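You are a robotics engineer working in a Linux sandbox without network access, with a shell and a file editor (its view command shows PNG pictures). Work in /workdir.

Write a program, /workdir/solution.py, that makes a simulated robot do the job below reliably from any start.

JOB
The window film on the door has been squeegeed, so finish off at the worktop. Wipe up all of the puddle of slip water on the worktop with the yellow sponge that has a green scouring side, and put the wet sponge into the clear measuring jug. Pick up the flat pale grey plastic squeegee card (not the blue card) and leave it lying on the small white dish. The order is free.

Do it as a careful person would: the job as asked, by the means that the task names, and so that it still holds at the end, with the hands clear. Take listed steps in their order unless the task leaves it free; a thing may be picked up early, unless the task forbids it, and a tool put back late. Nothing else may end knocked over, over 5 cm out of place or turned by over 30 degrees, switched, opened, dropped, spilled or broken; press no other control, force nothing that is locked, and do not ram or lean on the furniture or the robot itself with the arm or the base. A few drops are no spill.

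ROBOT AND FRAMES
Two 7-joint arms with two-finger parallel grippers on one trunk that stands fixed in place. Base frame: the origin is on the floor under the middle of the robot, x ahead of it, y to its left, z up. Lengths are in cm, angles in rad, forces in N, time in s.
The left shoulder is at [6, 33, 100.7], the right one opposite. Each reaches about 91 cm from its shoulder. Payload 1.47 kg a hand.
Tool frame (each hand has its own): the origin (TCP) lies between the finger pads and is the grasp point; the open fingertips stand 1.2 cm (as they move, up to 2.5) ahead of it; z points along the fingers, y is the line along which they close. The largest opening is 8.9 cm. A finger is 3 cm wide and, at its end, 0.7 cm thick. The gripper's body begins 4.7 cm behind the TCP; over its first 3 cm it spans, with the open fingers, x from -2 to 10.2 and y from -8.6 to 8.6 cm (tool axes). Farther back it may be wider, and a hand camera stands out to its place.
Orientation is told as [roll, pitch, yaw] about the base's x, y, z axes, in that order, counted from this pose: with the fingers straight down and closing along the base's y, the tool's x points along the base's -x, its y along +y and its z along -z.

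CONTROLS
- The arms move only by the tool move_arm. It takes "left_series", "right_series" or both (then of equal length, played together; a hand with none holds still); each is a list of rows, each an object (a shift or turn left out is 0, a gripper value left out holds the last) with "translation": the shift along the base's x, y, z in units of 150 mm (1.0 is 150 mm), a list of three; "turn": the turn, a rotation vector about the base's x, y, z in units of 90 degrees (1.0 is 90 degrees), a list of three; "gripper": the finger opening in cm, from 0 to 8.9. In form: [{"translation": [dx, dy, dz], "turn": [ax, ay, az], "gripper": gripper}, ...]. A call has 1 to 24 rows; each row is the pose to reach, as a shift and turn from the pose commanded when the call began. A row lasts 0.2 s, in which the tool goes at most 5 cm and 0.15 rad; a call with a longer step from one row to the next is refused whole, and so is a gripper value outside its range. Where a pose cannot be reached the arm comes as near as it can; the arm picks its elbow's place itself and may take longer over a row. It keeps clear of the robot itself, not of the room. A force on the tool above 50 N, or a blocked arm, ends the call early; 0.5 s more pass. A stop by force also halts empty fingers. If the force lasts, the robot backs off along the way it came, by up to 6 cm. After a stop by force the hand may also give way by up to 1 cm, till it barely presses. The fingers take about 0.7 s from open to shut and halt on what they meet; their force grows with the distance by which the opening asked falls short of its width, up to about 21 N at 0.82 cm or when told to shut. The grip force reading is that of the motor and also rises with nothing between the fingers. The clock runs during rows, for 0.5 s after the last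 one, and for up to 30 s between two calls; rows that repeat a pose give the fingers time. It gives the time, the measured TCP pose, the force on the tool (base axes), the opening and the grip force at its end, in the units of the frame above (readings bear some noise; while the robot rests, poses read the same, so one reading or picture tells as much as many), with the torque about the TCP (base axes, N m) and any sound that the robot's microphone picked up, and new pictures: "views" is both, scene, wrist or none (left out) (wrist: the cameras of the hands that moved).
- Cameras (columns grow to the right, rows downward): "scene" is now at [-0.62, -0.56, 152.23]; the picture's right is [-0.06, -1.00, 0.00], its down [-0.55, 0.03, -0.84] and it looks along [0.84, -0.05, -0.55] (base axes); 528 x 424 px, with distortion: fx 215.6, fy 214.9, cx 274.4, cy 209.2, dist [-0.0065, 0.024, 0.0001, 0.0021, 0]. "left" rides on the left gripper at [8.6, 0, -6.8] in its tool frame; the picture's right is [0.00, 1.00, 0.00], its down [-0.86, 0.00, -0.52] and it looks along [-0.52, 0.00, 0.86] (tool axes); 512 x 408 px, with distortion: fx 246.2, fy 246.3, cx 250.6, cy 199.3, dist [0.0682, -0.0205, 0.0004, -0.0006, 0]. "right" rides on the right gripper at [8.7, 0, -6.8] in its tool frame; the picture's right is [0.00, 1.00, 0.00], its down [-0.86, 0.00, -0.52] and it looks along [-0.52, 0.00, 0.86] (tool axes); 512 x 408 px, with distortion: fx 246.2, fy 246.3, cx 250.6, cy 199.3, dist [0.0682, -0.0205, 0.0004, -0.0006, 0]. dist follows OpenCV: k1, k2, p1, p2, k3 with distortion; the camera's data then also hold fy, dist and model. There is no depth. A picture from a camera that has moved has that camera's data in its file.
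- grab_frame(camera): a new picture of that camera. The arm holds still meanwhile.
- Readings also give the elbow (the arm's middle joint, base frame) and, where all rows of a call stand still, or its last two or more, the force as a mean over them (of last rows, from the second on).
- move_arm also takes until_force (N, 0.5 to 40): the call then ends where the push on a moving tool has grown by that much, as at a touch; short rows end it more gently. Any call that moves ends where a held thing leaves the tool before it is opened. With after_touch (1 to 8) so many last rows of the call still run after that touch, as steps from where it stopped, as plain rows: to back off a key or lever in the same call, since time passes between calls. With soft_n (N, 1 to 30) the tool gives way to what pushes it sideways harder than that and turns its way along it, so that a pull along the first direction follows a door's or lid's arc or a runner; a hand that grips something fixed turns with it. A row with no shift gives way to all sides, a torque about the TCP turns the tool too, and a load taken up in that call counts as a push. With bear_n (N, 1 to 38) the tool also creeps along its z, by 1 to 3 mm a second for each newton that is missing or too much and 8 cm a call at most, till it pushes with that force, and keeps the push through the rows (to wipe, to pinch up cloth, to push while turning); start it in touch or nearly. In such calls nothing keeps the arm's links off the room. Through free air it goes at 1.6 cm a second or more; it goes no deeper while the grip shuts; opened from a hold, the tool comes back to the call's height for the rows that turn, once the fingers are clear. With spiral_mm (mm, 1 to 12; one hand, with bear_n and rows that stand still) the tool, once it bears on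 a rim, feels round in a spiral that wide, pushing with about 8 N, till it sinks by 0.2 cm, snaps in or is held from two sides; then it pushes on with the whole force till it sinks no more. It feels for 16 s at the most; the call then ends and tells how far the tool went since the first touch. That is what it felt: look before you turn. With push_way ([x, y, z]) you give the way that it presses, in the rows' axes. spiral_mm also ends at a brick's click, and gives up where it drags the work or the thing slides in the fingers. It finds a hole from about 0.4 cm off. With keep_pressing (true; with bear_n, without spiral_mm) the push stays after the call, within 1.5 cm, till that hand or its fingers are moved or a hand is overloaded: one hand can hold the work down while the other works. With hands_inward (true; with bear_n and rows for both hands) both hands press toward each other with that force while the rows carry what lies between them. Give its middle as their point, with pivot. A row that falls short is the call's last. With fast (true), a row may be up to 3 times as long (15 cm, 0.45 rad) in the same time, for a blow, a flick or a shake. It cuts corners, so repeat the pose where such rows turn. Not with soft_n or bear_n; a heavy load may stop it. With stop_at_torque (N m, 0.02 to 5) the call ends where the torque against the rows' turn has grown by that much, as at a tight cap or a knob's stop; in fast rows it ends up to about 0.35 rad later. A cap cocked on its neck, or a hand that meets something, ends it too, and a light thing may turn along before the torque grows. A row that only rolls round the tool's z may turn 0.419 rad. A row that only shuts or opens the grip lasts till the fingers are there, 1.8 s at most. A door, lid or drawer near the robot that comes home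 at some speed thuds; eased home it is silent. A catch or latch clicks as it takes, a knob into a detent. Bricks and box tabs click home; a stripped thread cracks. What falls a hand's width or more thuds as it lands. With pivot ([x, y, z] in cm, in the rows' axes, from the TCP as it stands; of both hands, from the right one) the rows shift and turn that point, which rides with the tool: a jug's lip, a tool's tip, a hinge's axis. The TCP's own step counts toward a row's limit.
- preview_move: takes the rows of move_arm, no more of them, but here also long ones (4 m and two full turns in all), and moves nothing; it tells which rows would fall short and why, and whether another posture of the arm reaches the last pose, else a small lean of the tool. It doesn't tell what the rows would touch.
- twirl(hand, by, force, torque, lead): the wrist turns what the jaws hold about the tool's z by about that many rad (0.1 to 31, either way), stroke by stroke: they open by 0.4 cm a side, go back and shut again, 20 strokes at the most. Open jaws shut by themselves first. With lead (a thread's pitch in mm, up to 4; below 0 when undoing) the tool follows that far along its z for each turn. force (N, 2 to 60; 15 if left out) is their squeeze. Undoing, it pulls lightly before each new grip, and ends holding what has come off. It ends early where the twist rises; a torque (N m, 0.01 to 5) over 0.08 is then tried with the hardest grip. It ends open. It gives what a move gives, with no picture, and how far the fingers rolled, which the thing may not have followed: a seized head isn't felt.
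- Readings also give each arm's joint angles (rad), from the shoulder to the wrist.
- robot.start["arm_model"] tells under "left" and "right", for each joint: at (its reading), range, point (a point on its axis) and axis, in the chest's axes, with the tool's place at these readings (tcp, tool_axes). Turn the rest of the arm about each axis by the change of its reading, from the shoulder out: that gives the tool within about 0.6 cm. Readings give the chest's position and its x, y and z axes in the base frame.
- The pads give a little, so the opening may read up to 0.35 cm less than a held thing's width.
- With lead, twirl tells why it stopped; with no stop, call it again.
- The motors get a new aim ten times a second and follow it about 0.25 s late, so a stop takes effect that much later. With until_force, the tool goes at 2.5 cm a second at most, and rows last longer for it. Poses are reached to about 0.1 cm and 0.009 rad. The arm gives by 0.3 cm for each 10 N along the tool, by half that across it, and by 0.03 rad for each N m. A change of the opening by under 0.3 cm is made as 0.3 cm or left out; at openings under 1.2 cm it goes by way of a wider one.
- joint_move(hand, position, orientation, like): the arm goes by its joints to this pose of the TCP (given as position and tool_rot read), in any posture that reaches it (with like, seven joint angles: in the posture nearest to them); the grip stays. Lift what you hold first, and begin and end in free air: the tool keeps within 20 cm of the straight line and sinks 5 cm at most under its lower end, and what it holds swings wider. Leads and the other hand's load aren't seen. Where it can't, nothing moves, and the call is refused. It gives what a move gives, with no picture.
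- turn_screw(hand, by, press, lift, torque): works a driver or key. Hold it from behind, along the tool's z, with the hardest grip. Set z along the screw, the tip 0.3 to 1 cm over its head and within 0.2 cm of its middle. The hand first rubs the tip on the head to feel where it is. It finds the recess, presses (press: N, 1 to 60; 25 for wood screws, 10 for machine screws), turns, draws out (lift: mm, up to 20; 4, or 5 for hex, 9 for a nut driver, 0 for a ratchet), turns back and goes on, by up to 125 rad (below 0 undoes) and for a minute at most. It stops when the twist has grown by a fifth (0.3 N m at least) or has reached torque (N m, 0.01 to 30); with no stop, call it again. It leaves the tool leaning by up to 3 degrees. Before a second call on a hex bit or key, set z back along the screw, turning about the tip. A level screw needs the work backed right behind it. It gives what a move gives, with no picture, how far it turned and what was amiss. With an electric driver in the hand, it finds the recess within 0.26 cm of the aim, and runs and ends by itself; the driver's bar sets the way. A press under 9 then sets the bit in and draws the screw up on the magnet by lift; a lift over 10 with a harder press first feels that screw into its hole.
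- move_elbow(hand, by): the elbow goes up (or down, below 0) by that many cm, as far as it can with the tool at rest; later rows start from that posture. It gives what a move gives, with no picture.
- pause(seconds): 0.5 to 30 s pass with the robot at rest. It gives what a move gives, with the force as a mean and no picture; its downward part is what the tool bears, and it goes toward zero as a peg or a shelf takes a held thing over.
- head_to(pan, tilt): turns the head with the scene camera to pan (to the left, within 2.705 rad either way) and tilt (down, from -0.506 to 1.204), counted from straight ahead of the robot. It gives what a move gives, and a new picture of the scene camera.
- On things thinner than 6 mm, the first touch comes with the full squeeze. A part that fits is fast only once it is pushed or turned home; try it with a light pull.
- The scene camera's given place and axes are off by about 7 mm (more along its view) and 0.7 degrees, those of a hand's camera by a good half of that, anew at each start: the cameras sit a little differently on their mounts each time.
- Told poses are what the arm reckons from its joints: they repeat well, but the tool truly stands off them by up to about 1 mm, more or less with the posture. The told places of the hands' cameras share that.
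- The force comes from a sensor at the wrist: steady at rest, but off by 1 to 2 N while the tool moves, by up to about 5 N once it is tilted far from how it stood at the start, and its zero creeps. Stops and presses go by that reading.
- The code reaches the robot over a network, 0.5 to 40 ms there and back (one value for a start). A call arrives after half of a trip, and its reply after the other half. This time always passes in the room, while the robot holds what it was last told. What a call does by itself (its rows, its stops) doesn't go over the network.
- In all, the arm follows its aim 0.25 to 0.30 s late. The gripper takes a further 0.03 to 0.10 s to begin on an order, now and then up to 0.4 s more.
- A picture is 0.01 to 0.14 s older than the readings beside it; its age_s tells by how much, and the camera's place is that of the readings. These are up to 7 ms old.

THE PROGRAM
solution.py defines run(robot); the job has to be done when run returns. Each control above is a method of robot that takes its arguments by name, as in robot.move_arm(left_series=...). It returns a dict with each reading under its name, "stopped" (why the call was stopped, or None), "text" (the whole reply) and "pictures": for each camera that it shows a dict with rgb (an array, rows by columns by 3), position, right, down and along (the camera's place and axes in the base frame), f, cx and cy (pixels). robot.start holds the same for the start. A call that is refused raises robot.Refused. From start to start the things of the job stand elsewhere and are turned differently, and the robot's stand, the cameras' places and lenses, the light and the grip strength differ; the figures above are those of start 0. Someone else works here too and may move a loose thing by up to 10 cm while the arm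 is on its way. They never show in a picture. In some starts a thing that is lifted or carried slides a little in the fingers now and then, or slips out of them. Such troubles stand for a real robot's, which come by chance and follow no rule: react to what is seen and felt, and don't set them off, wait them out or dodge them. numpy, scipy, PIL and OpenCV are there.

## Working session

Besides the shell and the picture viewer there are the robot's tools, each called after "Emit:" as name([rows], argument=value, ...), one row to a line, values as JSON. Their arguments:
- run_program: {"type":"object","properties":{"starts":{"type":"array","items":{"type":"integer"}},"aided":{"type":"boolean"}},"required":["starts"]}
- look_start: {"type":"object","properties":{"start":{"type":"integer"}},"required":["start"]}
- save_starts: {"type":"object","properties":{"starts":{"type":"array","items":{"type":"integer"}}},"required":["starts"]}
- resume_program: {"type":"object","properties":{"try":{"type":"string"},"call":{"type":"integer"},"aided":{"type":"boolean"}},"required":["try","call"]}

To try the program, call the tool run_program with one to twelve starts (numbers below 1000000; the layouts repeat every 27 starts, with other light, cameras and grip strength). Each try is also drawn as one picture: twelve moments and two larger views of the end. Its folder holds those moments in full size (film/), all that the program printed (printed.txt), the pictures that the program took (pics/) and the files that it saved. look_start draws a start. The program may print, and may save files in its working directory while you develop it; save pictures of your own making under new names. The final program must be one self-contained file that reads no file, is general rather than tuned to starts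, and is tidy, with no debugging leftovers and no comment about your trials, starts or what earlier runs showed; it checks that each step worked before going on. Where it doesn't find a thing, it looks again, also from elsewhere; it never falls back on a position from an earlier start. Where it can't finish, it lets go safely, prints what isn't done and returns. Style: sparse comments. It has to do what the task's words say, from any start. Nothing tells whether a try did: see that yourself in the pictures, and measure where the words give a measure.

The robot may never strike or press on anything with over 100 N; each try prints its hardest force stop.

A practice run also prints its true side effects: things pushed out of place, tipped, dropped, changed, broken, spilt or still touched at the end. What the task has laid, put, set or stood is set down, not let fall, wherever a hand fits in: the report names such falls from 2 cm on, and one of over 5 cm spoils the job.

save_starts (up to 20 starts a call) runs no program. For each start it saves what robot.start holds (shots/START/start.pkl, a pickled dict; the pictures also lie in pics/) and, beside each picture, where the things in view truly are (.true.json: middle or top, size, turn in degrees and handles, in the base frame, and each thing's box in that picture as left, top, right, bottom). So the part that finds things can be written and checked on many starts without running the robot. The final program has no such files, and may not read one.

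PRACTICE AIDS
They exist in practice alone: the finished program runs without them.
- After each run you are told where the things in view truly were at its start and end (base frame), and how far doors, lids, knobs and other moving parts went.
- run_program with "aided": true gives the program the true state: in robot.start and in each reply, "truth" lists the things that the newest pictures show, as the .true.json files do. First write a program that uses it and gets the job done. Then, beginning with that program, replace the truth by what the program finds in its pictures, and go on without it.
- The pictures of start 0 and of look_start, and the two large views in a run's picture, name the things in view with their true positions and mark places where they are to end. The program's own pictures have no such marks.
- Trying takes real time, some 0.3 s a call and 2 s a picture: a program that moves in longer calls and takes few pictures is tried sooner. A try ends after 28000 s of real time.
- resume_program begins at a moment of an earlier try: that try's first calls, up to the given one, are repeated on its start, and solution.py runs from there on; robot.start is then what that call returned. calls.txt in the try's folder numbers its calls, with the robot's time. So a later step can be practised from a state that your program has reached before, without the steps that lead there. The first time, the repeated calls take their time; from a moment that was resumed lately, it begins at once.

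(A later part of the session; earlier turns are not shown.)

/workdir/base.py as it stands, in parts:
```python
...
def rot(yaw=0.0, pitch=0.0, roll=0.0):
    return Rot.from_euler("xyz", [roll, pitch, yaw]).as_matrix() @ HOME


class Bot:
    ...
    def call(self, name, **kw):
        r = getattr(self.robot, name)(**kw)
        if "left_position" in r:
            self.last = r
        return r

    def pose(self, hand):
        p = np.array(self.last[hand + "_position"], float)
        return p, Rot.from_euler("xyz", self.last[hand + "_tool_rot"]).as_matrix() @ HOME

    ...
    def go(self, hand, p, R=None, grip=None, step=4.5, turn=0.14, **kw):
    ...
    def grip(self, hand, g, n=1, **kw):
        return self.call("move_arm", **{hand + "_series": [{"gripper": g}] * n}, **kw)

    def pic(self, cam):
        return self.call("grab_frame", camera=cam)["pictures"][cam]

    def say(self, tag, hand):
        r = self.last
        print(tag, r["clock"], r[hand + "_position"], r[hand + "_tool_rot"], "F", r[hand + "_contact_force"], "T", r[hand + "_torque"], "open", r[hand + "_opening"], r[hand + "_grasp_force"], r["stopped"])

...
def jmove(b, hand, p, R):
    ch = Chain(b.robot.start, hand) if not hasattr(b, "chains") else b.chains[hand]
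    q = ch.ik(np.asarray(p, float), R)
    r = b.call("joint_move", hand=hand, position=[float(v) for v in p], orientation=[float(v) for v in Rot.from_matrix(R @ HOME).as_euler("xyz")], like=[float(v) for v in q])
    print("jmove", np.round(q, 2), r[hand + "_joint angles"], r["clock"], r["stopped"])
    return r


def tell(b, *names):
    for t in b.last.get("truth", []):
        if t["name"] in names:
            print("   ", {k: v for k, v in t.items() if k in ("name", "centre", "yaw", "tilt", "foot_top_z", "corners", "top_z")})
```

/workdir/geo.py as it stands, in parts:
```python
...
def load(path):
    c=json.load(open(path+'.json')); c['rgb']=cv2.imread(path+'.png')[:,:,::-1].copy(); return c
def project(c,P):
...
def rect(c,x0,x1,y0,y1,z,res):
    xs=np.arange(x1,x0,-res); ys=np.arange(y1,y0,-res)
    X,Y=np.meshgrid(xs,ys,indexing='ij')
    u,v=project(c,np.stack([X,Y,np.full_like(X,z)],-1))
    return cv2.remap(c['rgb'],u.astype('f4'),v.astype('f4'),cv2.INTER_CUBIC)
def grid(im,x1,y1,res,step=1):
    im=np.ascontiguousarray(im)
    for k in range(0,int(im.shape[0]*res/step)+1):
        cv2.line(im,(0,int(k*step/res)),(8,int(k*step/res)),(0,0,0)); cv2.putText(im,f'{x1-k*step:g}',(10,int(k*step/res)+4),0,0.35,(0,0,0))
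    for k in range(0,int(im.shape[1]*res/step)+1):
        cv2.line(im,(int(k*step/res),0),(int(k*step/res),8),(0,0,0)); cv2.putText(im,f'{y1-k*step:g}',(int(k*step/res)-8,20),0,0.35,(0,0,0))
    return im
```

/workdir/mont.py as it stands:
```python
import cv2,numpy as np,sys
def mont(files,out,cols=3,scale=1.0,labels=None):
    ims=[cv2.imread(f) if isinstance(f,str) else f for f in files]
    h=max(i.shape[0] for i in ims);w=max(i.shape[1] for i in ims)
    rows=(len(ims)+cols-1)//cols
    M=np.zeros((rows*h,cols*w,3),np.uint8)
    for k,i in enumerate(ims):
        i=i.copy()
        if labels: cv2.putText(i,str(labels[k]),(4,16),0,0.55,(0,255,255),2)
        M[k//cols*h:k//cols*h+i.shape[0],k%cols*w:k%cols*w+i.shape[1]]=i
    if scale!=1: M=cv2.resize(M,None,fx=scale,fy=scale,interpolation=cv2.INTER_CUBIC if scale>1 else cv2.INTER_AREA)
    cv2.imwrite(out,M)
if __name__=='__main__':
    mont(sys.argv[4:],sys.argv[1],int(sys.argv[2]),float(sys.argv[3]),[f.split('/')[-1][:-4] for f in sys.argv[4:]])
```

Emit:
resume_program(try="runs/005_start3", call=52, aided=true)

```text
start 3: the program ran to its end; ended at 129 s after 13 calls; force stops 0; side effects: none; picture: runs/006_start3/film.png
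truly, at the start (base frame, cm): sponge middle [65.0, 12.3, 92.6]; measuring jug middle [60.7, 42.7, 98.2], turned -147.0 degrees; plastic card middle [59.0, -13.9, 91.3], turned -76.0 degrees; key dish middle [60.5, -37.5, 92.2], turned 95.0 degrees
truly, at the end (base frame, cm): sponge middle [62.0, 43.6, 101.1]; measuring jug middle [60.7, 42.7, 98.2], turned -146.0 degrees; plastic card middle [60.7, -37.3, 93.7], turned -76.0 degrees; key dish middle [60.5, -37.5, 92.2], turned 95.0 degrees; sprayer trigger middle [87.8, 43.6, 111.5], turned to -0.0 degrees (shut 0.0, open 22.0); spray head middle [90.4, 44.6, 104.2], turned 20.0 degrees; slip solution sprayer middle [91.6, 45.0, 100.9], turned 20.0 degrees; porch lamp dimmer middle [49.0, 83.9, 115.2], turned to 0.0 degrees (shut 0.0, open 270.0); tool drawer middle [71.6, -5.8, 76.0], slid to 0.0 (shut 0.0, open 42.0); right wall lamp dimmer middle [49.0, 83.9, 121.4], turned to 194.4 degrees (shut 0.0, open 270.0); shelf lamp dimmer middle [45.4, 83.9, 115.2], turned to 0.0 degrees (shut 0.0, open 270.0); felt-edged card middle [96.0, 25.0, 91.3], turned 101.0 degrees; front ceiling lamp dimmer middle [45.4, 83.9, 121.4], turned to 189.0 degrees (shut 0.0, open 270.0)
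truly, parts that move: tool drawer slides from 0 (shut) to 420 (open) mm: 0 at the start, 0 to 0 on the way, 0 at the end; tape drawer slides from 0 (shut) to 420 (open) mm: 0 at the start, 0 to 0 on the way, 0 at the end; porch lamp dimmer turns from 0 (shut) to 270 (open) degrees: 0 at the start, 0 to 0 on the way, 0 at the end; sprayer trigger turns from 0 (shut) to 22 (open) degrees: -0 at the start, -0 to -0 on the way, -0 at the end; right wall lamp dimmer turns from 0 (shut) to 270 (open) degrees: 194.4 at the start, 194.4 to 194.4 on the way, 194.4 at the end; front ceiling lamp dimmer turns from 0 (shut) to 270 (open) degrees: 189 at the start, 189 to 189 on the way, 189 at the end; shelf lamp dimmer turns from 0 (shut) to 270 (open) degrees: 0 at the start, 0 to 0 on the way, 0 at the end
jmove [ 0.37 -0.03  0.    1.95  1.13  1.08  1.44] [0.269, -0.03, 0.106, 1.953, 1.133, 1.075, 1.431] 107.8 None
    {'name': 'sponge', 'centre': [61.7, 43.4, 108.1], 'corners': [[66.0, 46.5, 106.9], [57.3, 46.4, 106.9], [57.4, 40.3, 106.8], [66.1, 40.4, 106.8]], 'top_z': 109.8}
    {'name': 'measuring jug', 'centre': [60.7, 42.7, 98.2], 'yaw': -147.0, 'tilt': 0, 'foot_top_z': [91.0, 105.5]}
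in 126.3 [61.84, 43.35, 104.85] [0.004, -0.004, -3.14] F [0.9, 0.3, 0.2] T [-0.02, 0.11, 0.0] open 5.0 5.3 None
    {'name': 'sponge', 'centre': [61.8, 43.4, 102.9], 'corners': [[66.1, 46.5, 101.6], [57.4, 46.4, 101.7], [57.5, 40.3, 103.1], [66.2, 40.3, 101.6]], 'top_z': 104.6}
    {'name': 'measuring jug', 'centre': [60.7, 42.7, 98.2], 'yaw': -146.0, 'tilt': 0, 'foot_top_z': [91.0, 105.5]}
open 128.1 [61.84, 43.35, 104.85] [0.004, -0.004, -3.14] F [0.6, 0.0, 0.0] T [0.0, 0.09, 0.0] open 7.0 0.1 None
0.1]
left joints allow a turn about the tool's z of: [2.793, -3.491]
chest position: [-0.01, 0.02, 100.7]
chest axes: [[1.0, 0.0, 0.0], [0.0, 1.0, 0.0], [0.0, 0.0, 1.0]]
head pan, tilt: [0.066, 0.513]
    {'name': 'sponge', 'centre': [62.0, 43.6, 101.1], 'corners': [[66.5, 46.8, 101.8], [57.6, 46.7, 102.1], [57.5, 40.5, 100.3], [66.3, 40.5, 100.1]], 'top_z': 103.1}
    {'name': 'measuring jug', 'centre': [60.7, 42.7, 98.2], 'yaw': -146.0, 'tilt': 0, 'foot_top_z': [91.0, 105.5]}
    {'name': 'sponge', 'centre': [62.0, 43.6, 101.1], 'corners': [[66.5, 46.8, 101.8], [57.6, 46.7, 102.1], [57.5, 40.5, 100.3], [66.3, 40.5, 100.1]], 'top_z': 103.1}
    {'name': 'measuring jug', 'centre': [60.7, 42.7, 98.2], 'yaw': -146.0, 'tilt': 0, 'foot_top_z': [91.0, 105.5]}
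```

```bash
cd /workdir; ls runs/006_start3/pics/*.png | tail -n 11 | tr '\n' ' ';  python3 mont.py view/a.png 3 1 $(ls runs/006_start3/pics/*.png | tail -n 11 | grep -v scene) $(ls runs/006_start3/pics/*scene.png | tail -n 2)
```

```text
runs/006_start3/pics/077_right.png runs/006_start3/pics/079_right.png runs/006_start3/pics/082_right.png runs/006_start3/pics/084_left.png runs/006_start3/pics/084_scene.png runs/006_start3/pics/085_left.png runs/006_start3/pics/085_scene.png runs/006_start3/pics/086_left.png runs/006_start3/pics/086_scene.png runs/006_start3/pics/087_left.png runs/006_start3/pics/087_scene.png 
```

View /workdir/view/a.png

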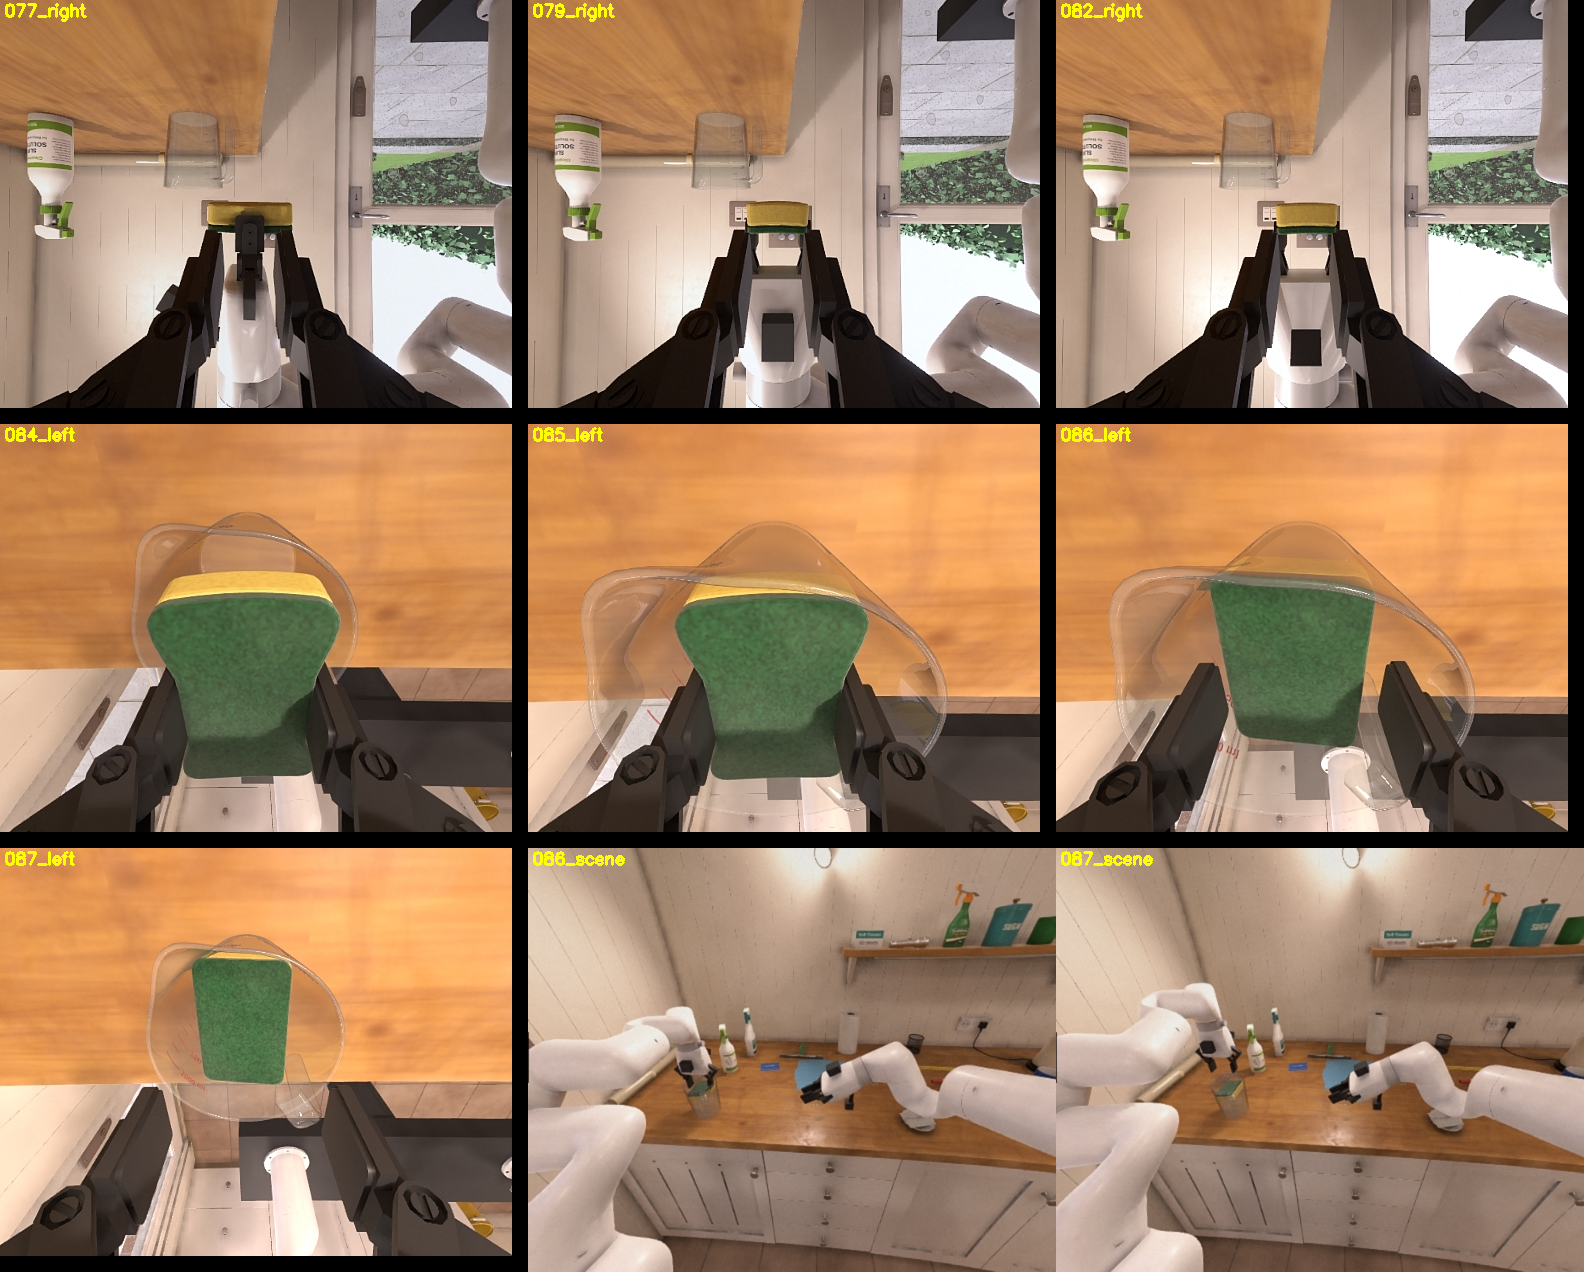

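```bash
cd /workdir; cat > exp5.py <<'E'

def run(robot):
    b = Bot(robot)
    jug = np.array([61.8, 43.4, 98.2])
    R = rot(np.radians(180))
    b.grip("right", 8.9, 1)
    b.go("right", [45, -25, 112])
    b.go("left", [50, 22, 112], R)
    Rr = Rot.from_rotvec([1.03, 0, 0]).as_matrix() @ rot(np.radians(90))
    jmove(b, "right", [50, 8, 116], Rr)
    b.pic("right")
    b.go("left", [50, 22, 112], rot(np.radians(270)))
    b.pic("right")
    b.go("left", [50, 30, 114], R)
    Rh = Rot.from_rotvec([0, -1.3, 0]).as_matrix() @ R
    b.go("left", [jug[0], jug[1], 114], Rh, views="both"); tell(b, "sponge", "measuring jug")
    r = b.go("left", [jug[0], jug[1], 107.5], Rh, step=0.3, until_force=3, views="both"); b.say("in", "left"); tell(b, "sponge", "measuring jug")
    b.grip("left", 7.0, 4, views="both"); b.say("open", "left"); print(b.last["text"][-200:]); tell(b, "sponge", "measuring jug")
    b.go("left", [jug[0], jug[1], 114], R, views="both"); tell(b, "sponge", "measuring jug")
E
cat base.py exp5.py > solution.py
```

```text
(no output)
```

Emit:
resume_program(try="runs/005_start3", call=52, aided=true)

```text
start 3: the program ran to its end; ended at 126 s after 12 calls; force stops 0; side effects: none; picture: runs/007_start3/film.png
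truly, at the start (base frame, cm): sponge middle [65.0, 12.3, 92.6]; measuring jug middle [60.7, 42.7, 98.2], turned -147.0 degrees; plastic card middle [59.0, -13.9, 91.3], turned -76.0 degrees; key dish middle [60.5, -37.5, 92.2], turned 95.0 degrees
truly, at the end (base frame, cm): sponge middle [63.2, 43.5, 96.1]; measuring jug middle [60.7, 42.7, 98.2], turned -146.0 degrees; plastic card middle [60.7, -37.3, 93.7], turned -76.0 degrees; key dish middle [60.5, -37.5, 92.2], turned 95.0 degrees; sprayer trigger middle [87.8, 43.6, 111.5], turned to -0.0 degrees (shut 0.0, open 22.0); spray head middle [90.4, 44.6, 104.2], turned 20.0 degrees; slip solution sprayer middle [91.6, 45.0, 100.9], turned 20.0 degrees; porch lamp dimmer middle [49.0, 83.9, 115.2], turned to 0.0 degrees (shut 0.0, open 270.0); right wall lamp dimmer middle [49.0, 83.9, 121.4], turned to 194.4 degrees (shut 0.0, open 270.0); shelf lamp dimmer middle [45.4, 83.9, 115.2], turned to 0.0 degrees (shut 0.0, open 270.0); front ceiling lamp dimmer middle [45.4, 83.9, 121.4], turned to 189.0 degrees (shut 0.0, open 270.0)
truly, parts that move: tool drawer slides from 0 (shut) to 420 (open) mm: 0 at the start, 0 to 0 on the way, 0 at the end; sprayer trigger turns from 0 (shut) to 22 (open) degrees: -0 at the start, -0 to -0 on the way, -0 at the end; porch lamp dimmer turns from 0 (shut) to 270 (open) degrees: 0 at the start, 0 to 0 on the way, 0 at the end; right wall lamp dimmer turns from 0 (shut) to 270 (open) degrees: 194.4 at the start, 194.4 to 194.4 on the way, 194.4 at the end; shelf lamp dimmer turns from 0 (shut) to 270 (open) degrees: 0 at the start, 0 to 0 on the way, 0 at the end; front ceiling lamp dimmer turns from 0 (shut) to 270 (open) degrees: 189 at the start, 189 to 189 on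 the way, 189 at the end
jmove [0.5  0.04 0.   1.79 1.09 1.02 1.59] [0.349, 0.035, 0.152, 1.792, 1.079, 1.011, 1.599] 107.8 None
    {'name': 'sponge', 'centre': [63.7, 43.4, 113.4], 'corners': [[66.1, 46.5, 117.3], [61.2, 46.3, 109.5], [61.2, 40.4, 109.6], [66.1, 40.3, 117.3]], 'top_z': 118.5}
    {'name': 'measuring jug', 'centre': [60.7, 42.7, 98.2], 'yaw': -147.0, 'tilt': 0, 'foot_top_z': [91.0, 105.5]}
in 121.4 [61.82, 43.41, 107.48] [-0.003, 1.305, -3.14] F [0.9, 0.0, 0.0] T [0.09, 0.12, -0.02] open 5.0 5.3 None
    {'name': 'sponge', 'centre': [63.8, 43.5, 107.0], 'corners': [[66.1, 46.7, 110.8], [61.3, 46.4, 103.1], [61.4, 40.5, 103.1], [66.2, 40.5, 110.9]], 'top_z': 112.0}
    {'name': 'measuring jug', 'centre': [60.7, 42.7, 98.2], 'yaw': -147.0, 'tilt': 0, 'foot_top_z': [91.0, 105.5]}
open 123.0 [61.81, 43.4, 107.49] [-0.003, 1.305, -3.141] F [1.0, -0.3, 0.4] T [0.09, 0.15, 0.02] open 7.0 0.1 None
ints allow a turn about the tool's z of: [3.316, -5.585]
chest position: [-0.01, 0.02, 100.7]
chest axes: [[1.0, 0.0, 0.0], [0.0, 1.0, 0.0], [0.0, 0.0, 1.0]]
head pan, tilt: [0.066, 0.513]
heard: thud
    {'name': 'sponge', 'centre': [63.2, 43.5, 96.1], 'corners': [[64.5, 46.7, 92.9], [61.3, 46.5, 99.4], [61.8, 40.2, 99.5], [65.0, 40.5, 92.7]], 'top_z': 100.9}
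    {'name': 'measuring jug', 'centre': [60.7, 42.7, 98.2], 'yaw': -146.0, 'tilt': 0, 'foot_top_z': [91.0, 105.5]}
    {'name': 'sponge', 'centre': [63.2, 43.5, 96.1], 'corners': [[64.5, 46.7, 92.9], [61.3, 46.5, 99.4], [61.8, 40.2, 99.5], [65.0, 40.5, 92.7]], 'top_z': 100.9}
    {'name': 'measuring jug', 'centre': [60.7, 42.7, 98.2], 'yaw': -146.0, 'tilt': 0, 'foot_top_z': [91.0, 105.5]}
```

```bash
cd /workdir; ls runs/007_start3/pics/*.png | tail -n 10 | tr '\n' ' '; python3 - <<'E'
from geo import *; from mont import mont
import glob
fs=sorted(glob.glob('runs/007_start3/pics/*right.png'))[-2:]
ims=[]
for f,ax in zip(fs,(0,1)):
    c=load(f[:-4])
    res=0.04
    X,Z=np.meshgrid(np.arange(-14,14,res),np.arange(22,-6,-res))
    u,v=project(c,np.stack([50+X,np.full_like(X,22),112+Z],-1))
    im=cv2.remap(c['rgb'],u.astype('f4'),v.astype('f4'),cv2.INTER_CUBIC)
    im=(255*(im/255.)**0.6).astype('u1')
    im=grid(im,22,14,res,2)
    ims.append(im[:,:,::-1])
mont(ims,'view/a.png',2)
E
```

```text
runs/007_start3/pics/079_right.png runs/007_start3/pics/081_right.png runs/007_start3/pics/084_left.png runs/007_start3/pics/084_scene.png runs/007_start3/pics/085_left.png runs/007_start3/pics/085_scene.png runs/007_start3/pics/086_left.png runs/007_start3/pics/086_scene.png runs/007_start3/pics/087_left.png runs/007_start3/pics/087_scene.png 
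```

View /workdir/view/a.png

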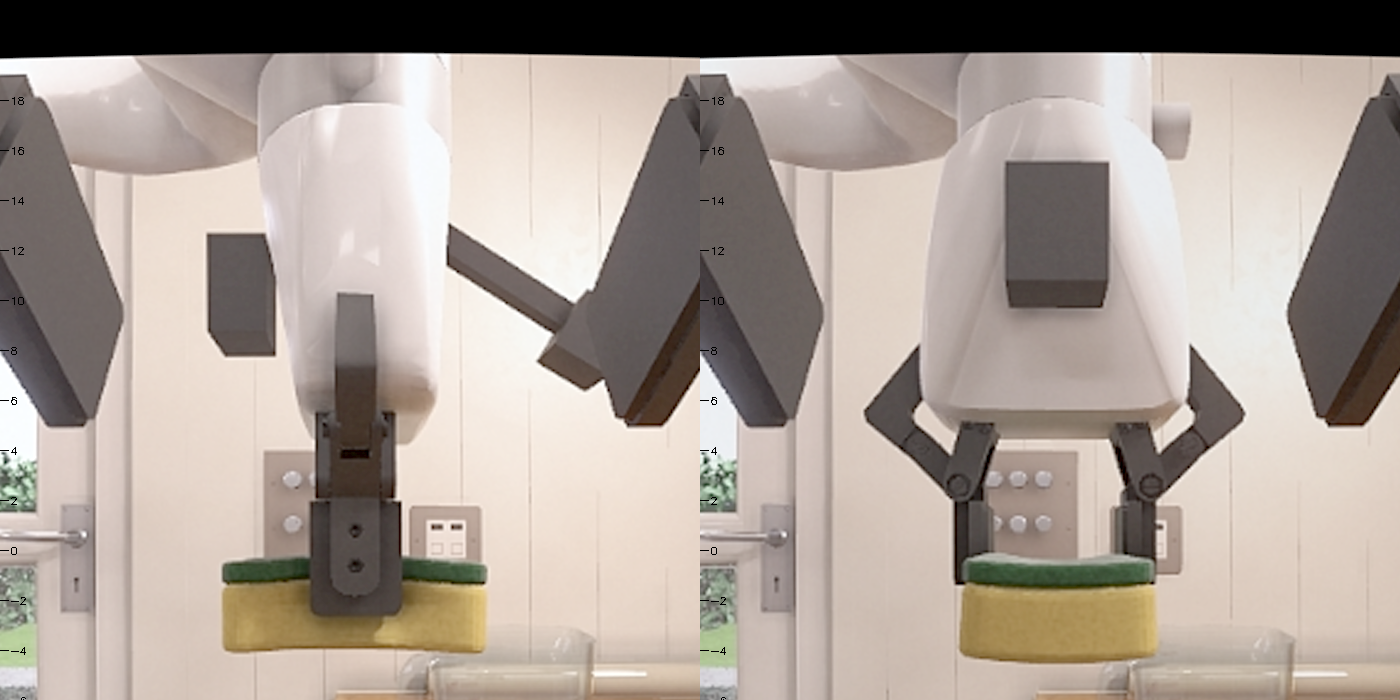

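```bash
cd /workdir; cat > exp6.py <<'E'

def run(robot):
    b = Bot(robot)
    jug = np.array([61.8, 43.4, 98.2])
    phi = -0.45
    u = np.array([np.cos(phi), np.sin(phi), 0]); up = np.array([0, 0, 1.0])
    s = np.array([59, 9, 91.0])
    R = rot(phi + np.pi)
    b.go("left", s + 6 * up, R)
    b.go("left", s + 2 * up, R, step=0.2, until_force=2); b.say("set", "left")
    b.grip("left", 8.5, 3)
    b.go("left", s + 9 * up, R, views="wrist"); tell(b, "sponge")
    th = np.radians(52)
    R = rot(phi + np.pi, th)
    g = s - 3.0 * u + 3.3 * up
    b.go("left", g + 5 * up, R, views="both"); b.say("hover", "left"); print(b.last["left_joint angles"])
    b.go("left", g, R, step=1, views="wrist", until_force=5); b.say("down", "left")
    b.grip("left", 4.6, 3, views="wrist"); b.say("grip", "left"); tell(b, "sponge")
    b.go("left", g + 2 * up, R, step=1, views="wrist"); b.say("lift", "left"); tell(b, "sponge")
    c = np.array([64.8, -3.0, 91]) - 3 * u + 3.3 * up
    v = np.cross(up, u)
    b.go("left", c + 2 * up + 6 * v, R, step=2); b.say("over", "left")
    for h in (0.4, 0.2, 0, -0.2, -0.4):
        b.go("left", c + h * up + 6 * v, R); b.call("pause", seconds=0.5); b.say("h %.1f" % h, "left")
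    b.pic("left"); tell(b, "sponge")
    b.go("left", c - 0.4 * up - 0 * v, R, step=1, views="wrist"); b.say("wipe", "left"); tell(b, "sponge")
    b.go("left", c + 3 * up, R, step=1); 
    b.go("left", c + 6 * up - 8 * u + 8 * v, R, views="wrist"); tell(b, "sponge")
    jmove(b, "right", [56, -12, 106], rot(0.4 + np.pi, 0.6))
    b.pic("right")
E
cat base.py exp6.py > solution.py
```

```text
(no output)
```

Emit:
resume_program(try="runs/005_start3", call=45, aided=true)

```text
start 3: the program ran to its end; ended at 116 s after 25 calls; force stops 0; side effects: sponge is still touched; picture: runs/008_start3/film.png
truly, at the start (base frame, cm): sponge middle [65.0, 12.3, 92.6]; measuring jug middle [60.7, 42.7, 98.2], turned -147.0 degrees; plastic card middle [59.0, -13.9, 91.3], turned -76.0 degrees; key dish middle [60.5, -37.5, 92.2], turned 95.0 degrees
truly, at the end (base frame, cm): sponge middle [61.3, 7.6, 98.1]; measuring jug middle [60.7, 42.7, 98.2], turned -147.0 degrees; plastic card middle [60.7, -37.3, 93.7], turned -76.0 degrees; key dish middle [60.5, -37.5, 92.2], turned 95.0 degrees; tool drawer middle [71.6, -5.8, 76.0], slid to 0.0 (shut 0.0, open 42.0); microfibre cloth middle [91.3, -2.7, 91.1], its own corners [[78.5, -17.8, 91.2], [104.5, -15.8, 91.1], [103.1, 10.7, 91.1], [77.2, 8.7, 91.1]], 100% lying open; door key middle [85.9, -26.8, 91.1], turned 30.0 degrees; felt-edged card middle [96.0, 25.0, 91.3], turned 101.0 degrees
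truly, parts that move: tool drawer slides from 0 (shut) to 420 (open) mm: 0 at the start, 0 to 0 on the way, 0 at the end; tape drawer slides from 0 (shut) to 420 (open) mm: 0 at the start, 0 to 0 on the way, 0 at the end; porch lamp dimmer turns from 0 (shut) to 270 (open) degrees: 0 at the start, 0 to 0 on the way, 0 at the end; sprayer trigger turns from 0 (shut) to 22 (open) degrees: -0 at the start, -0 to -0 on the way, -0 at the end
eft hand): the force on the tool changed by as much as was asked; the commanded pose now lies on the row's line, as far along as the tool got
    {'name': 'sponge', 'centre': [59.0, 9.0, 92.6], 'corners': [[56.2, 13.6, 91.3], [53.7, 8.2, 91.3], [61.8, 4.4, 91.3], [64.3, 9.8, 92.7]], 'top_z': 94.2}
hover 90.5 [56.28, 10.3, 99.35] [0.003, 0.909, 2.69] F [1.2, -0.6, -0.1] T [0.07, 0.11, -0.03] open 8.52 0.1 None
[1.15, -0.08, -0.695, 2.519, 0.143, -0.227, -0.178]
down 93.2 [56.36, 10.31, 94.31] [0.0, 0.907, 2.691] F [0.7, -0.4, 0.1] T [0.08, 0.09, -0.01] open 8.52 0.1 None
grip 94.8 [56.39, 10.3, 94.48] [0.0, 0.911, 2.691] F [-0.9, 0.4, 2.2] T [0.03, 0.01, -0.01] open 4.8 5.1 None
    {'name': 'sponge', 'centre': [59.2, 9.0, 92.6], 'corners': [[56.5, 13.5, 91.5], [54.0, 8.2, 91.5], [61.9, 4.3, 93.9], [64.5, 9.7, 93.9]], 'top_z': 94.2}
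lift 95.7 [56.21, 10.3, 96.14] [0.002, 0.908, 2.693] F [0.6, -0.1, 0.4] T [0.07, 0.12, -0.03] open 4.76 4.5 None
    {'name': 'sponge', 'centre': [59.1, 8.9, 94.0], 'corners': [[56.5, 13.5, 93.0], [53.9, 8.1, 92.9], [61.9, 4.3, 95.2], [64.5, 9.7, 95.2]], 'top_z': 95.7}
over 97.5 [64.68, 3.65, 96.29] [-0.003, 0.906, 2.691] F [0.6, 0.1, -0.1] T [0.03, 0.08, -0.06] open 4.76 3.9 None
h 0.4 100.1 [64.75, 3.81, 94.66] [-0.004, 0.907, 2.692] F [0.2, -0.1, 1.4] T [0.01, 0.07, -0.06] open 4.76 5.1 None
h 0.2 102.0 [64.67, 3.73, 94.52] [-0.004, 0.908, 2.682] F [1.4, 0.1, 2.3] T [0.06, 0.1, -0.04] open 4.8 5.4 None
h 0.0 103.8 [64.71, 3.7, 94.41] [-0.004, 0.909, 2.691] F [0.1, 0.2, 2.9] T [0.04, -0.01, 0.0] open 4.8 5.0 None
h -0.2 105.6 [64.74, 3.73, 94.25] [0.004, 0.907, 2.698] F [0.3, 0.7, 5.1] T [0.03, 0.11, -0.08] open 4.8 5.5 None
h -0.4 107.4 [64.74, 3.69, 94.1] [0.005, 0.914, 2.691] F [0.2, 1.2, 6.3] T [0.02, 0.04, -0.07] open 4.84 5.8 None
    {'name': 'sponge', 'centre': [67.6, 2.3, 92.6], 'corners': [[64.8, 6.8, 91.3], [62.4, 1.7, 91.3], [70.4, -2.3, 91.3], [73.0, 3.1, 91.3]], 'top_z': 94.2}
wipe 109.4 [62.49, -1.17, 93.96] [-0.012, 0.909, 2.691] F [2.8, 5.1, 8.4] T [0.2, -0.03, -0.03] open 4.84 6.8 None
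    {'name': 'sponge', 'centre': [65.6, -2.3, 92.6], 'corners': [[62.7, 2.1, 91.4], [60.3, -2.8, 93.3], [68.4, -6.9, 93.9], [71.0, -1.3, 91.6]], 'top_z': 94.4}
    {'name': 'sponge', 'centre': [61.3, 7.6, 98.1], 'corners': [[58.6, 12.2, 97.1], [56.1, 6.8, 97.1], [64.1, 3.0, 99.3], [66.7, 8.4, 99.3]], 'top_z': 99.9}
jmove [ 0.4  -0.18 -0.    2.21  0.    0.51 -0.01] [0.426, -0.175, -0.028, 2.208, -0.007, 0.513, 0.003] 115.8 None
```

```bash
cd /workdir; python3 mont.py view/a.png 4 0.8 $(ls runs/008_start3/pics/*.png | tail -n 10) runs/008_start3/film/$(ls runs/008_start3/film | tail -n 2 | head -1) runs/008_start3/film/$(ls runs/008_start3/film | tail -n 1); ls runs/008_start3/film; tail -26 runs/008_start3/calls.txt | tr '\n' ';'
```

```text
00_50s.png
01_55s.png
02_61s.png
03_72s.png
04_78s.png
05_80s.png
06_86s.png
07_91s.png
08_96s.png
09_106s.png
10_113s.png
11_116s.png
45 79.5 s move_arm;46 82.1 s move_arm;47 85.6 s move_arm;48 87.2 s move_arm;49 88.2 s move_arm;50 90.5 s move_arm;51 93.2 s move_arm;52 94.8 s move_arm;53 95.7 s move_arm;54 97.5 s move_arm;55 99.1 s move_arm;56 100.1 s pause;57 100.9 s move_arm;58 102.0 s pause;59 102.7 s move_arm;60 103.8 s pause;61 104.5 s move_arm;62 105.6 s pause;63 106.4 s move_arm;64 107.4 s pause;65 107.5 s grab_frame;66 109.4 s move_arm;67 110.8 s move_arm;68 113.5 s move_arm;69 115.8 s joint_move;70 115.8 s grab_frame;
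```

View /workdir/view/a.png

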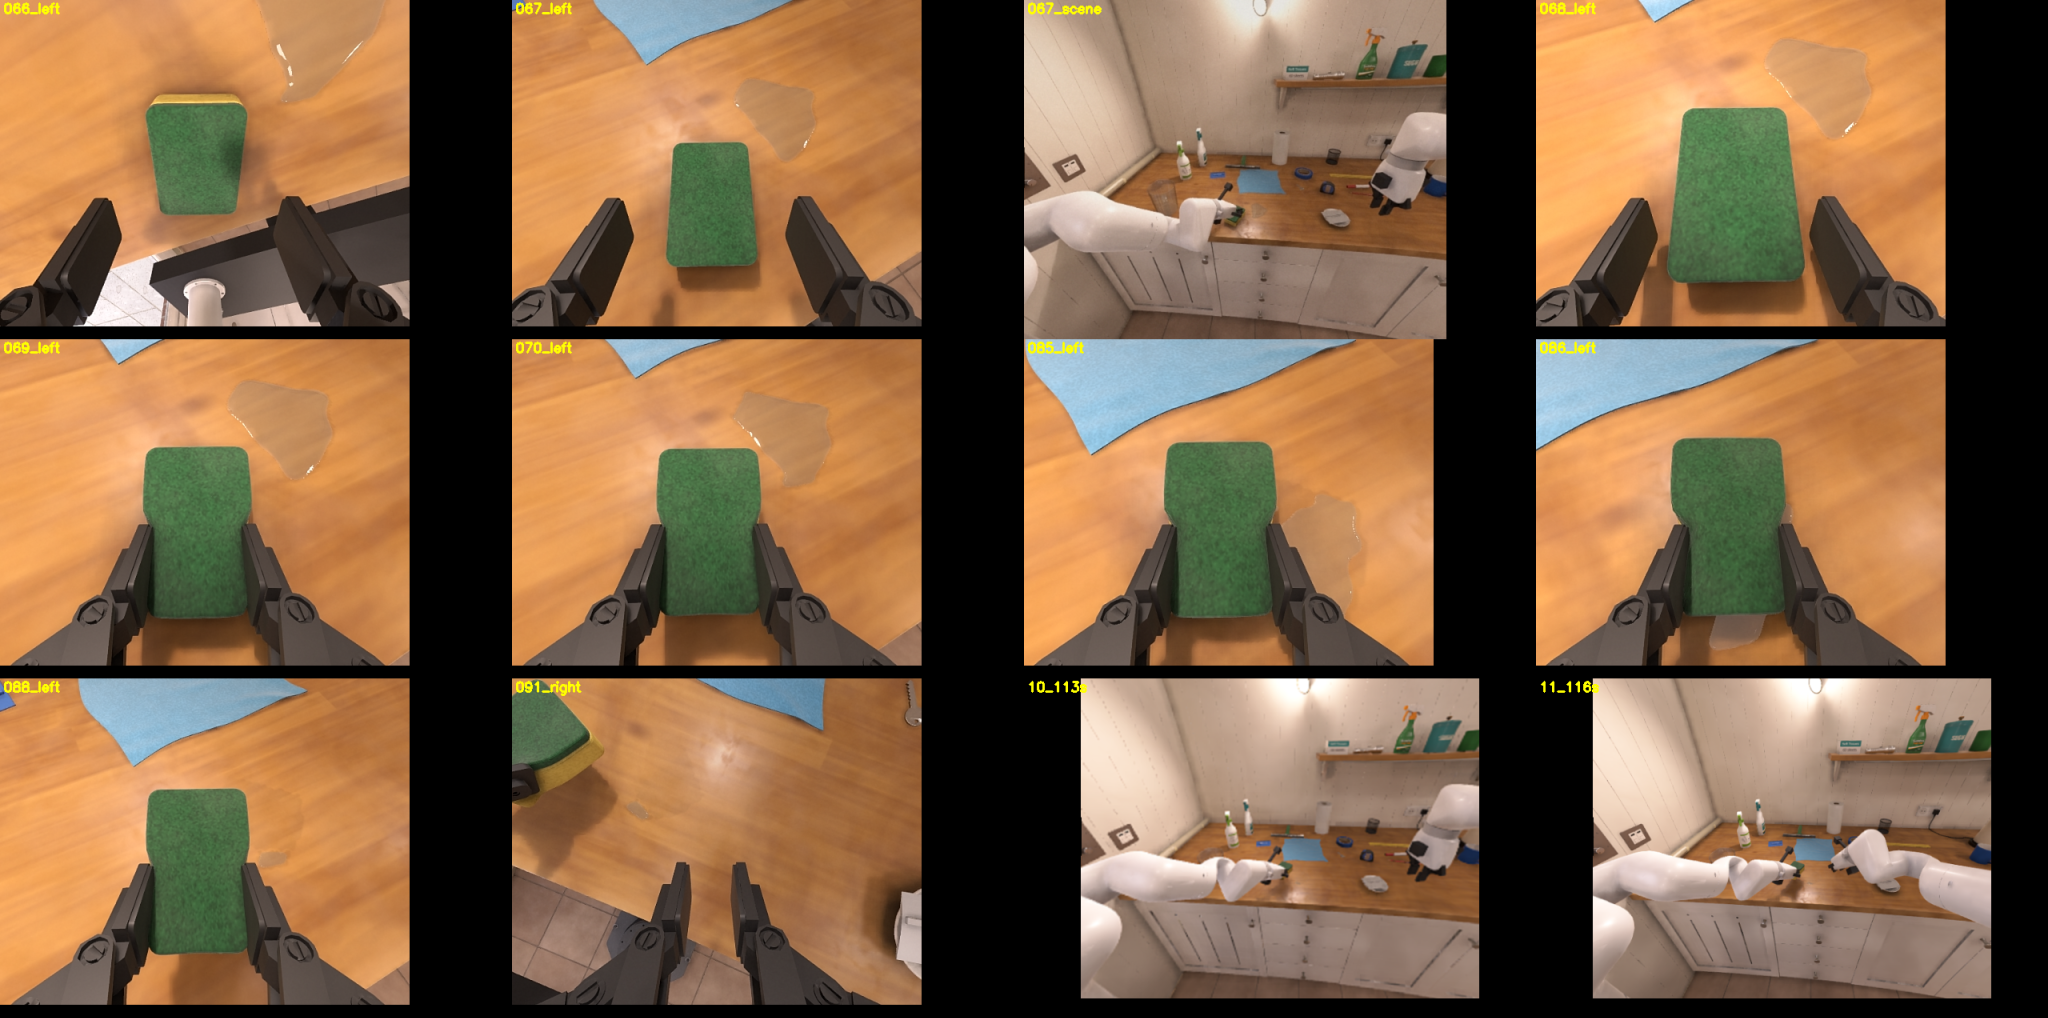

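```bash
cd /workdir; python3 - <<'E'
from geo import *; from mont import mont
ims=[];ims2=[];ims3=[]
for f in ('runs/008_start3/pics/067_left','runs/008_start3/pics/088_left','runs/008_start3/pics/091_right','runs/005_start3/pics/066_right'):
    c=load(f)
    im=rect(c,54,76,-14,8,91.0,0.05)
    g=cv2.GaussianBlur(im.astype('f4'),(0,0),2)+2
    L=np.log(g)
    s=L[...,0]-L[...,2]
    s=np.clip(128+(s-np.median(s))*400,0,255).astype('u1')
    l=np.clip(128+(L[...,0]-np.median(L[...,0]))*600,0,255).astype('u1')
    ims.append(grid(im,76,8,0.05,2)[:,:,::-1]); ims2.append(cv2.cvtColor(s,8)); ims3.append(cv2.cvtColor(l,8))
mont(ims+ims2+ims3,'view/a.png',4)
E
```

```text
(no output)
```

View /workdir/view/a.png

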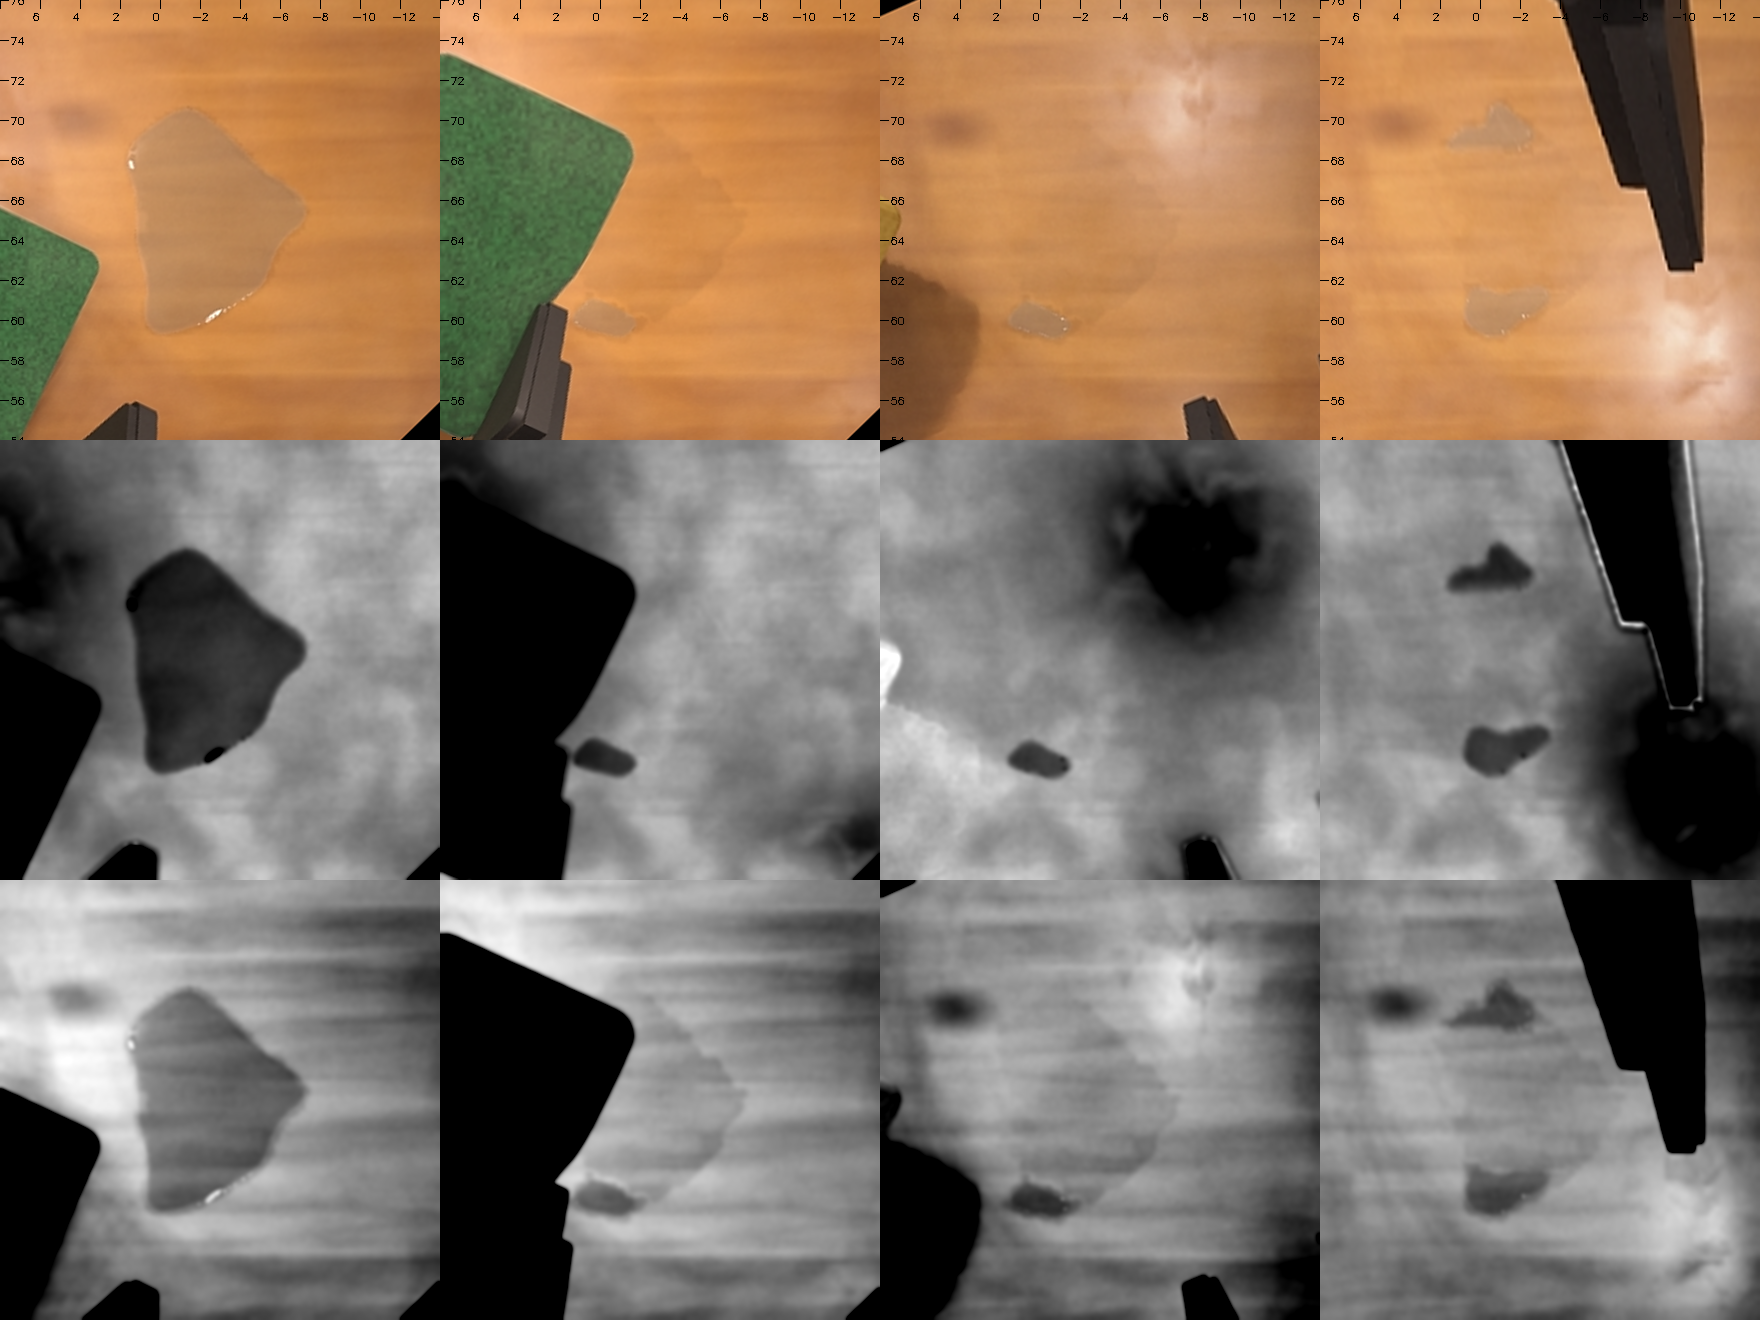

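```bash
cd /workdir; cat > exp7.py <<'E'

def run(robot):
    b = Bot(robot)
    jug = np.array([61.8, 43.4, 91.0])
    phi = -0.45
    u = np.array([np.cos(phi), np.sin(phi), 0]); up = np.array([0, 0, 1.0]); v = np.cross(up, u)
    th = np.radians(52)
    R = rot(phi + np.pi, th)
    pr, Rr = b.pose("right")
    b.go("right", [45, -35, 115])
    c = np.array([64.8, -2.5, 91]) - 3 * u + 3.3 * up
    b.go("left", c + 2 * up + 4 * v - 3 * u, R, step=2); b.say("over", "left")
    b.go("left", c - 0.15 * up + 4 * v - 3 * u, R, step=1); b.say("down", "left")
    for k in range(2):
        for a, s in ((-3, -4), (0, -4), (0, 4), (3, 4), (3, -4), (0, -4), (0, 4), (-3, 4)):
            b.go("left", c - 0.15 * up + s * v + a * u, R, step=1); b.say("w", "left")
    tell(b, "sponge")
    b.go("left", c + 3 * up, R, step=1, views="wrist"); tell(b, "sponge")
    b.go("left", c + 6 * up - 8 * u + 12 * v, R, views="wrist"); tell(b, "sponge")
    b.go("right", pr, Rr, views="wrist")
    b.go("right", [45, -25, 115])
    cen = R.T @ (3 * u - 1.7 * up); ax = R.T @ u
    b.go("left", [52, 15, 108], rot(phi + np.pi, 0))
    b.go("left", [52, 15, 108], rot(phi + np.pi + 1.5, 0))
    Rj = rot(0.184 - 0.4, -np.radians(28))
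    b.go("left", [54, 25, 116], rot(0.184 - 0.8, -np.radians(28)), views="both"); tell(b, "sponge"); print(b.last["left_joint angles"])
    p = jug + 21 * up - Rj @ cen
    b.go("left", p, Rj, views="both"); b.say("hover", "left"); tell(b, "sponge"); print(b.last["left_joint angles"])
    b.go("left", p - 6 * up, Rj, step=1.5, views="wrist", until_force=3); b.say("in", "left"); tell(b, "sponge")
    b.go("left", p - 14 * up, Rj, step=0.3, views="both", until_force=1.5); b.say("in", "left"); tell(b, "sponge", "measuring jug")
    b.call("move_arm", left_series=[{"translation": [0, 0, 0.6 / 15]}] * 2)
    b.grip("left", 6.5, 3, views="wrist"); b.say("open", "left"); print(b.last["text"][-60:]); tell(b, "sponge", "measuring jug")
    b.go("left", p, Rj, step=2, views="both"); tell(b, "sponge", "measuring jug")
E
cat base.py exp7.py > solution.py
```

```text
(no output)
```

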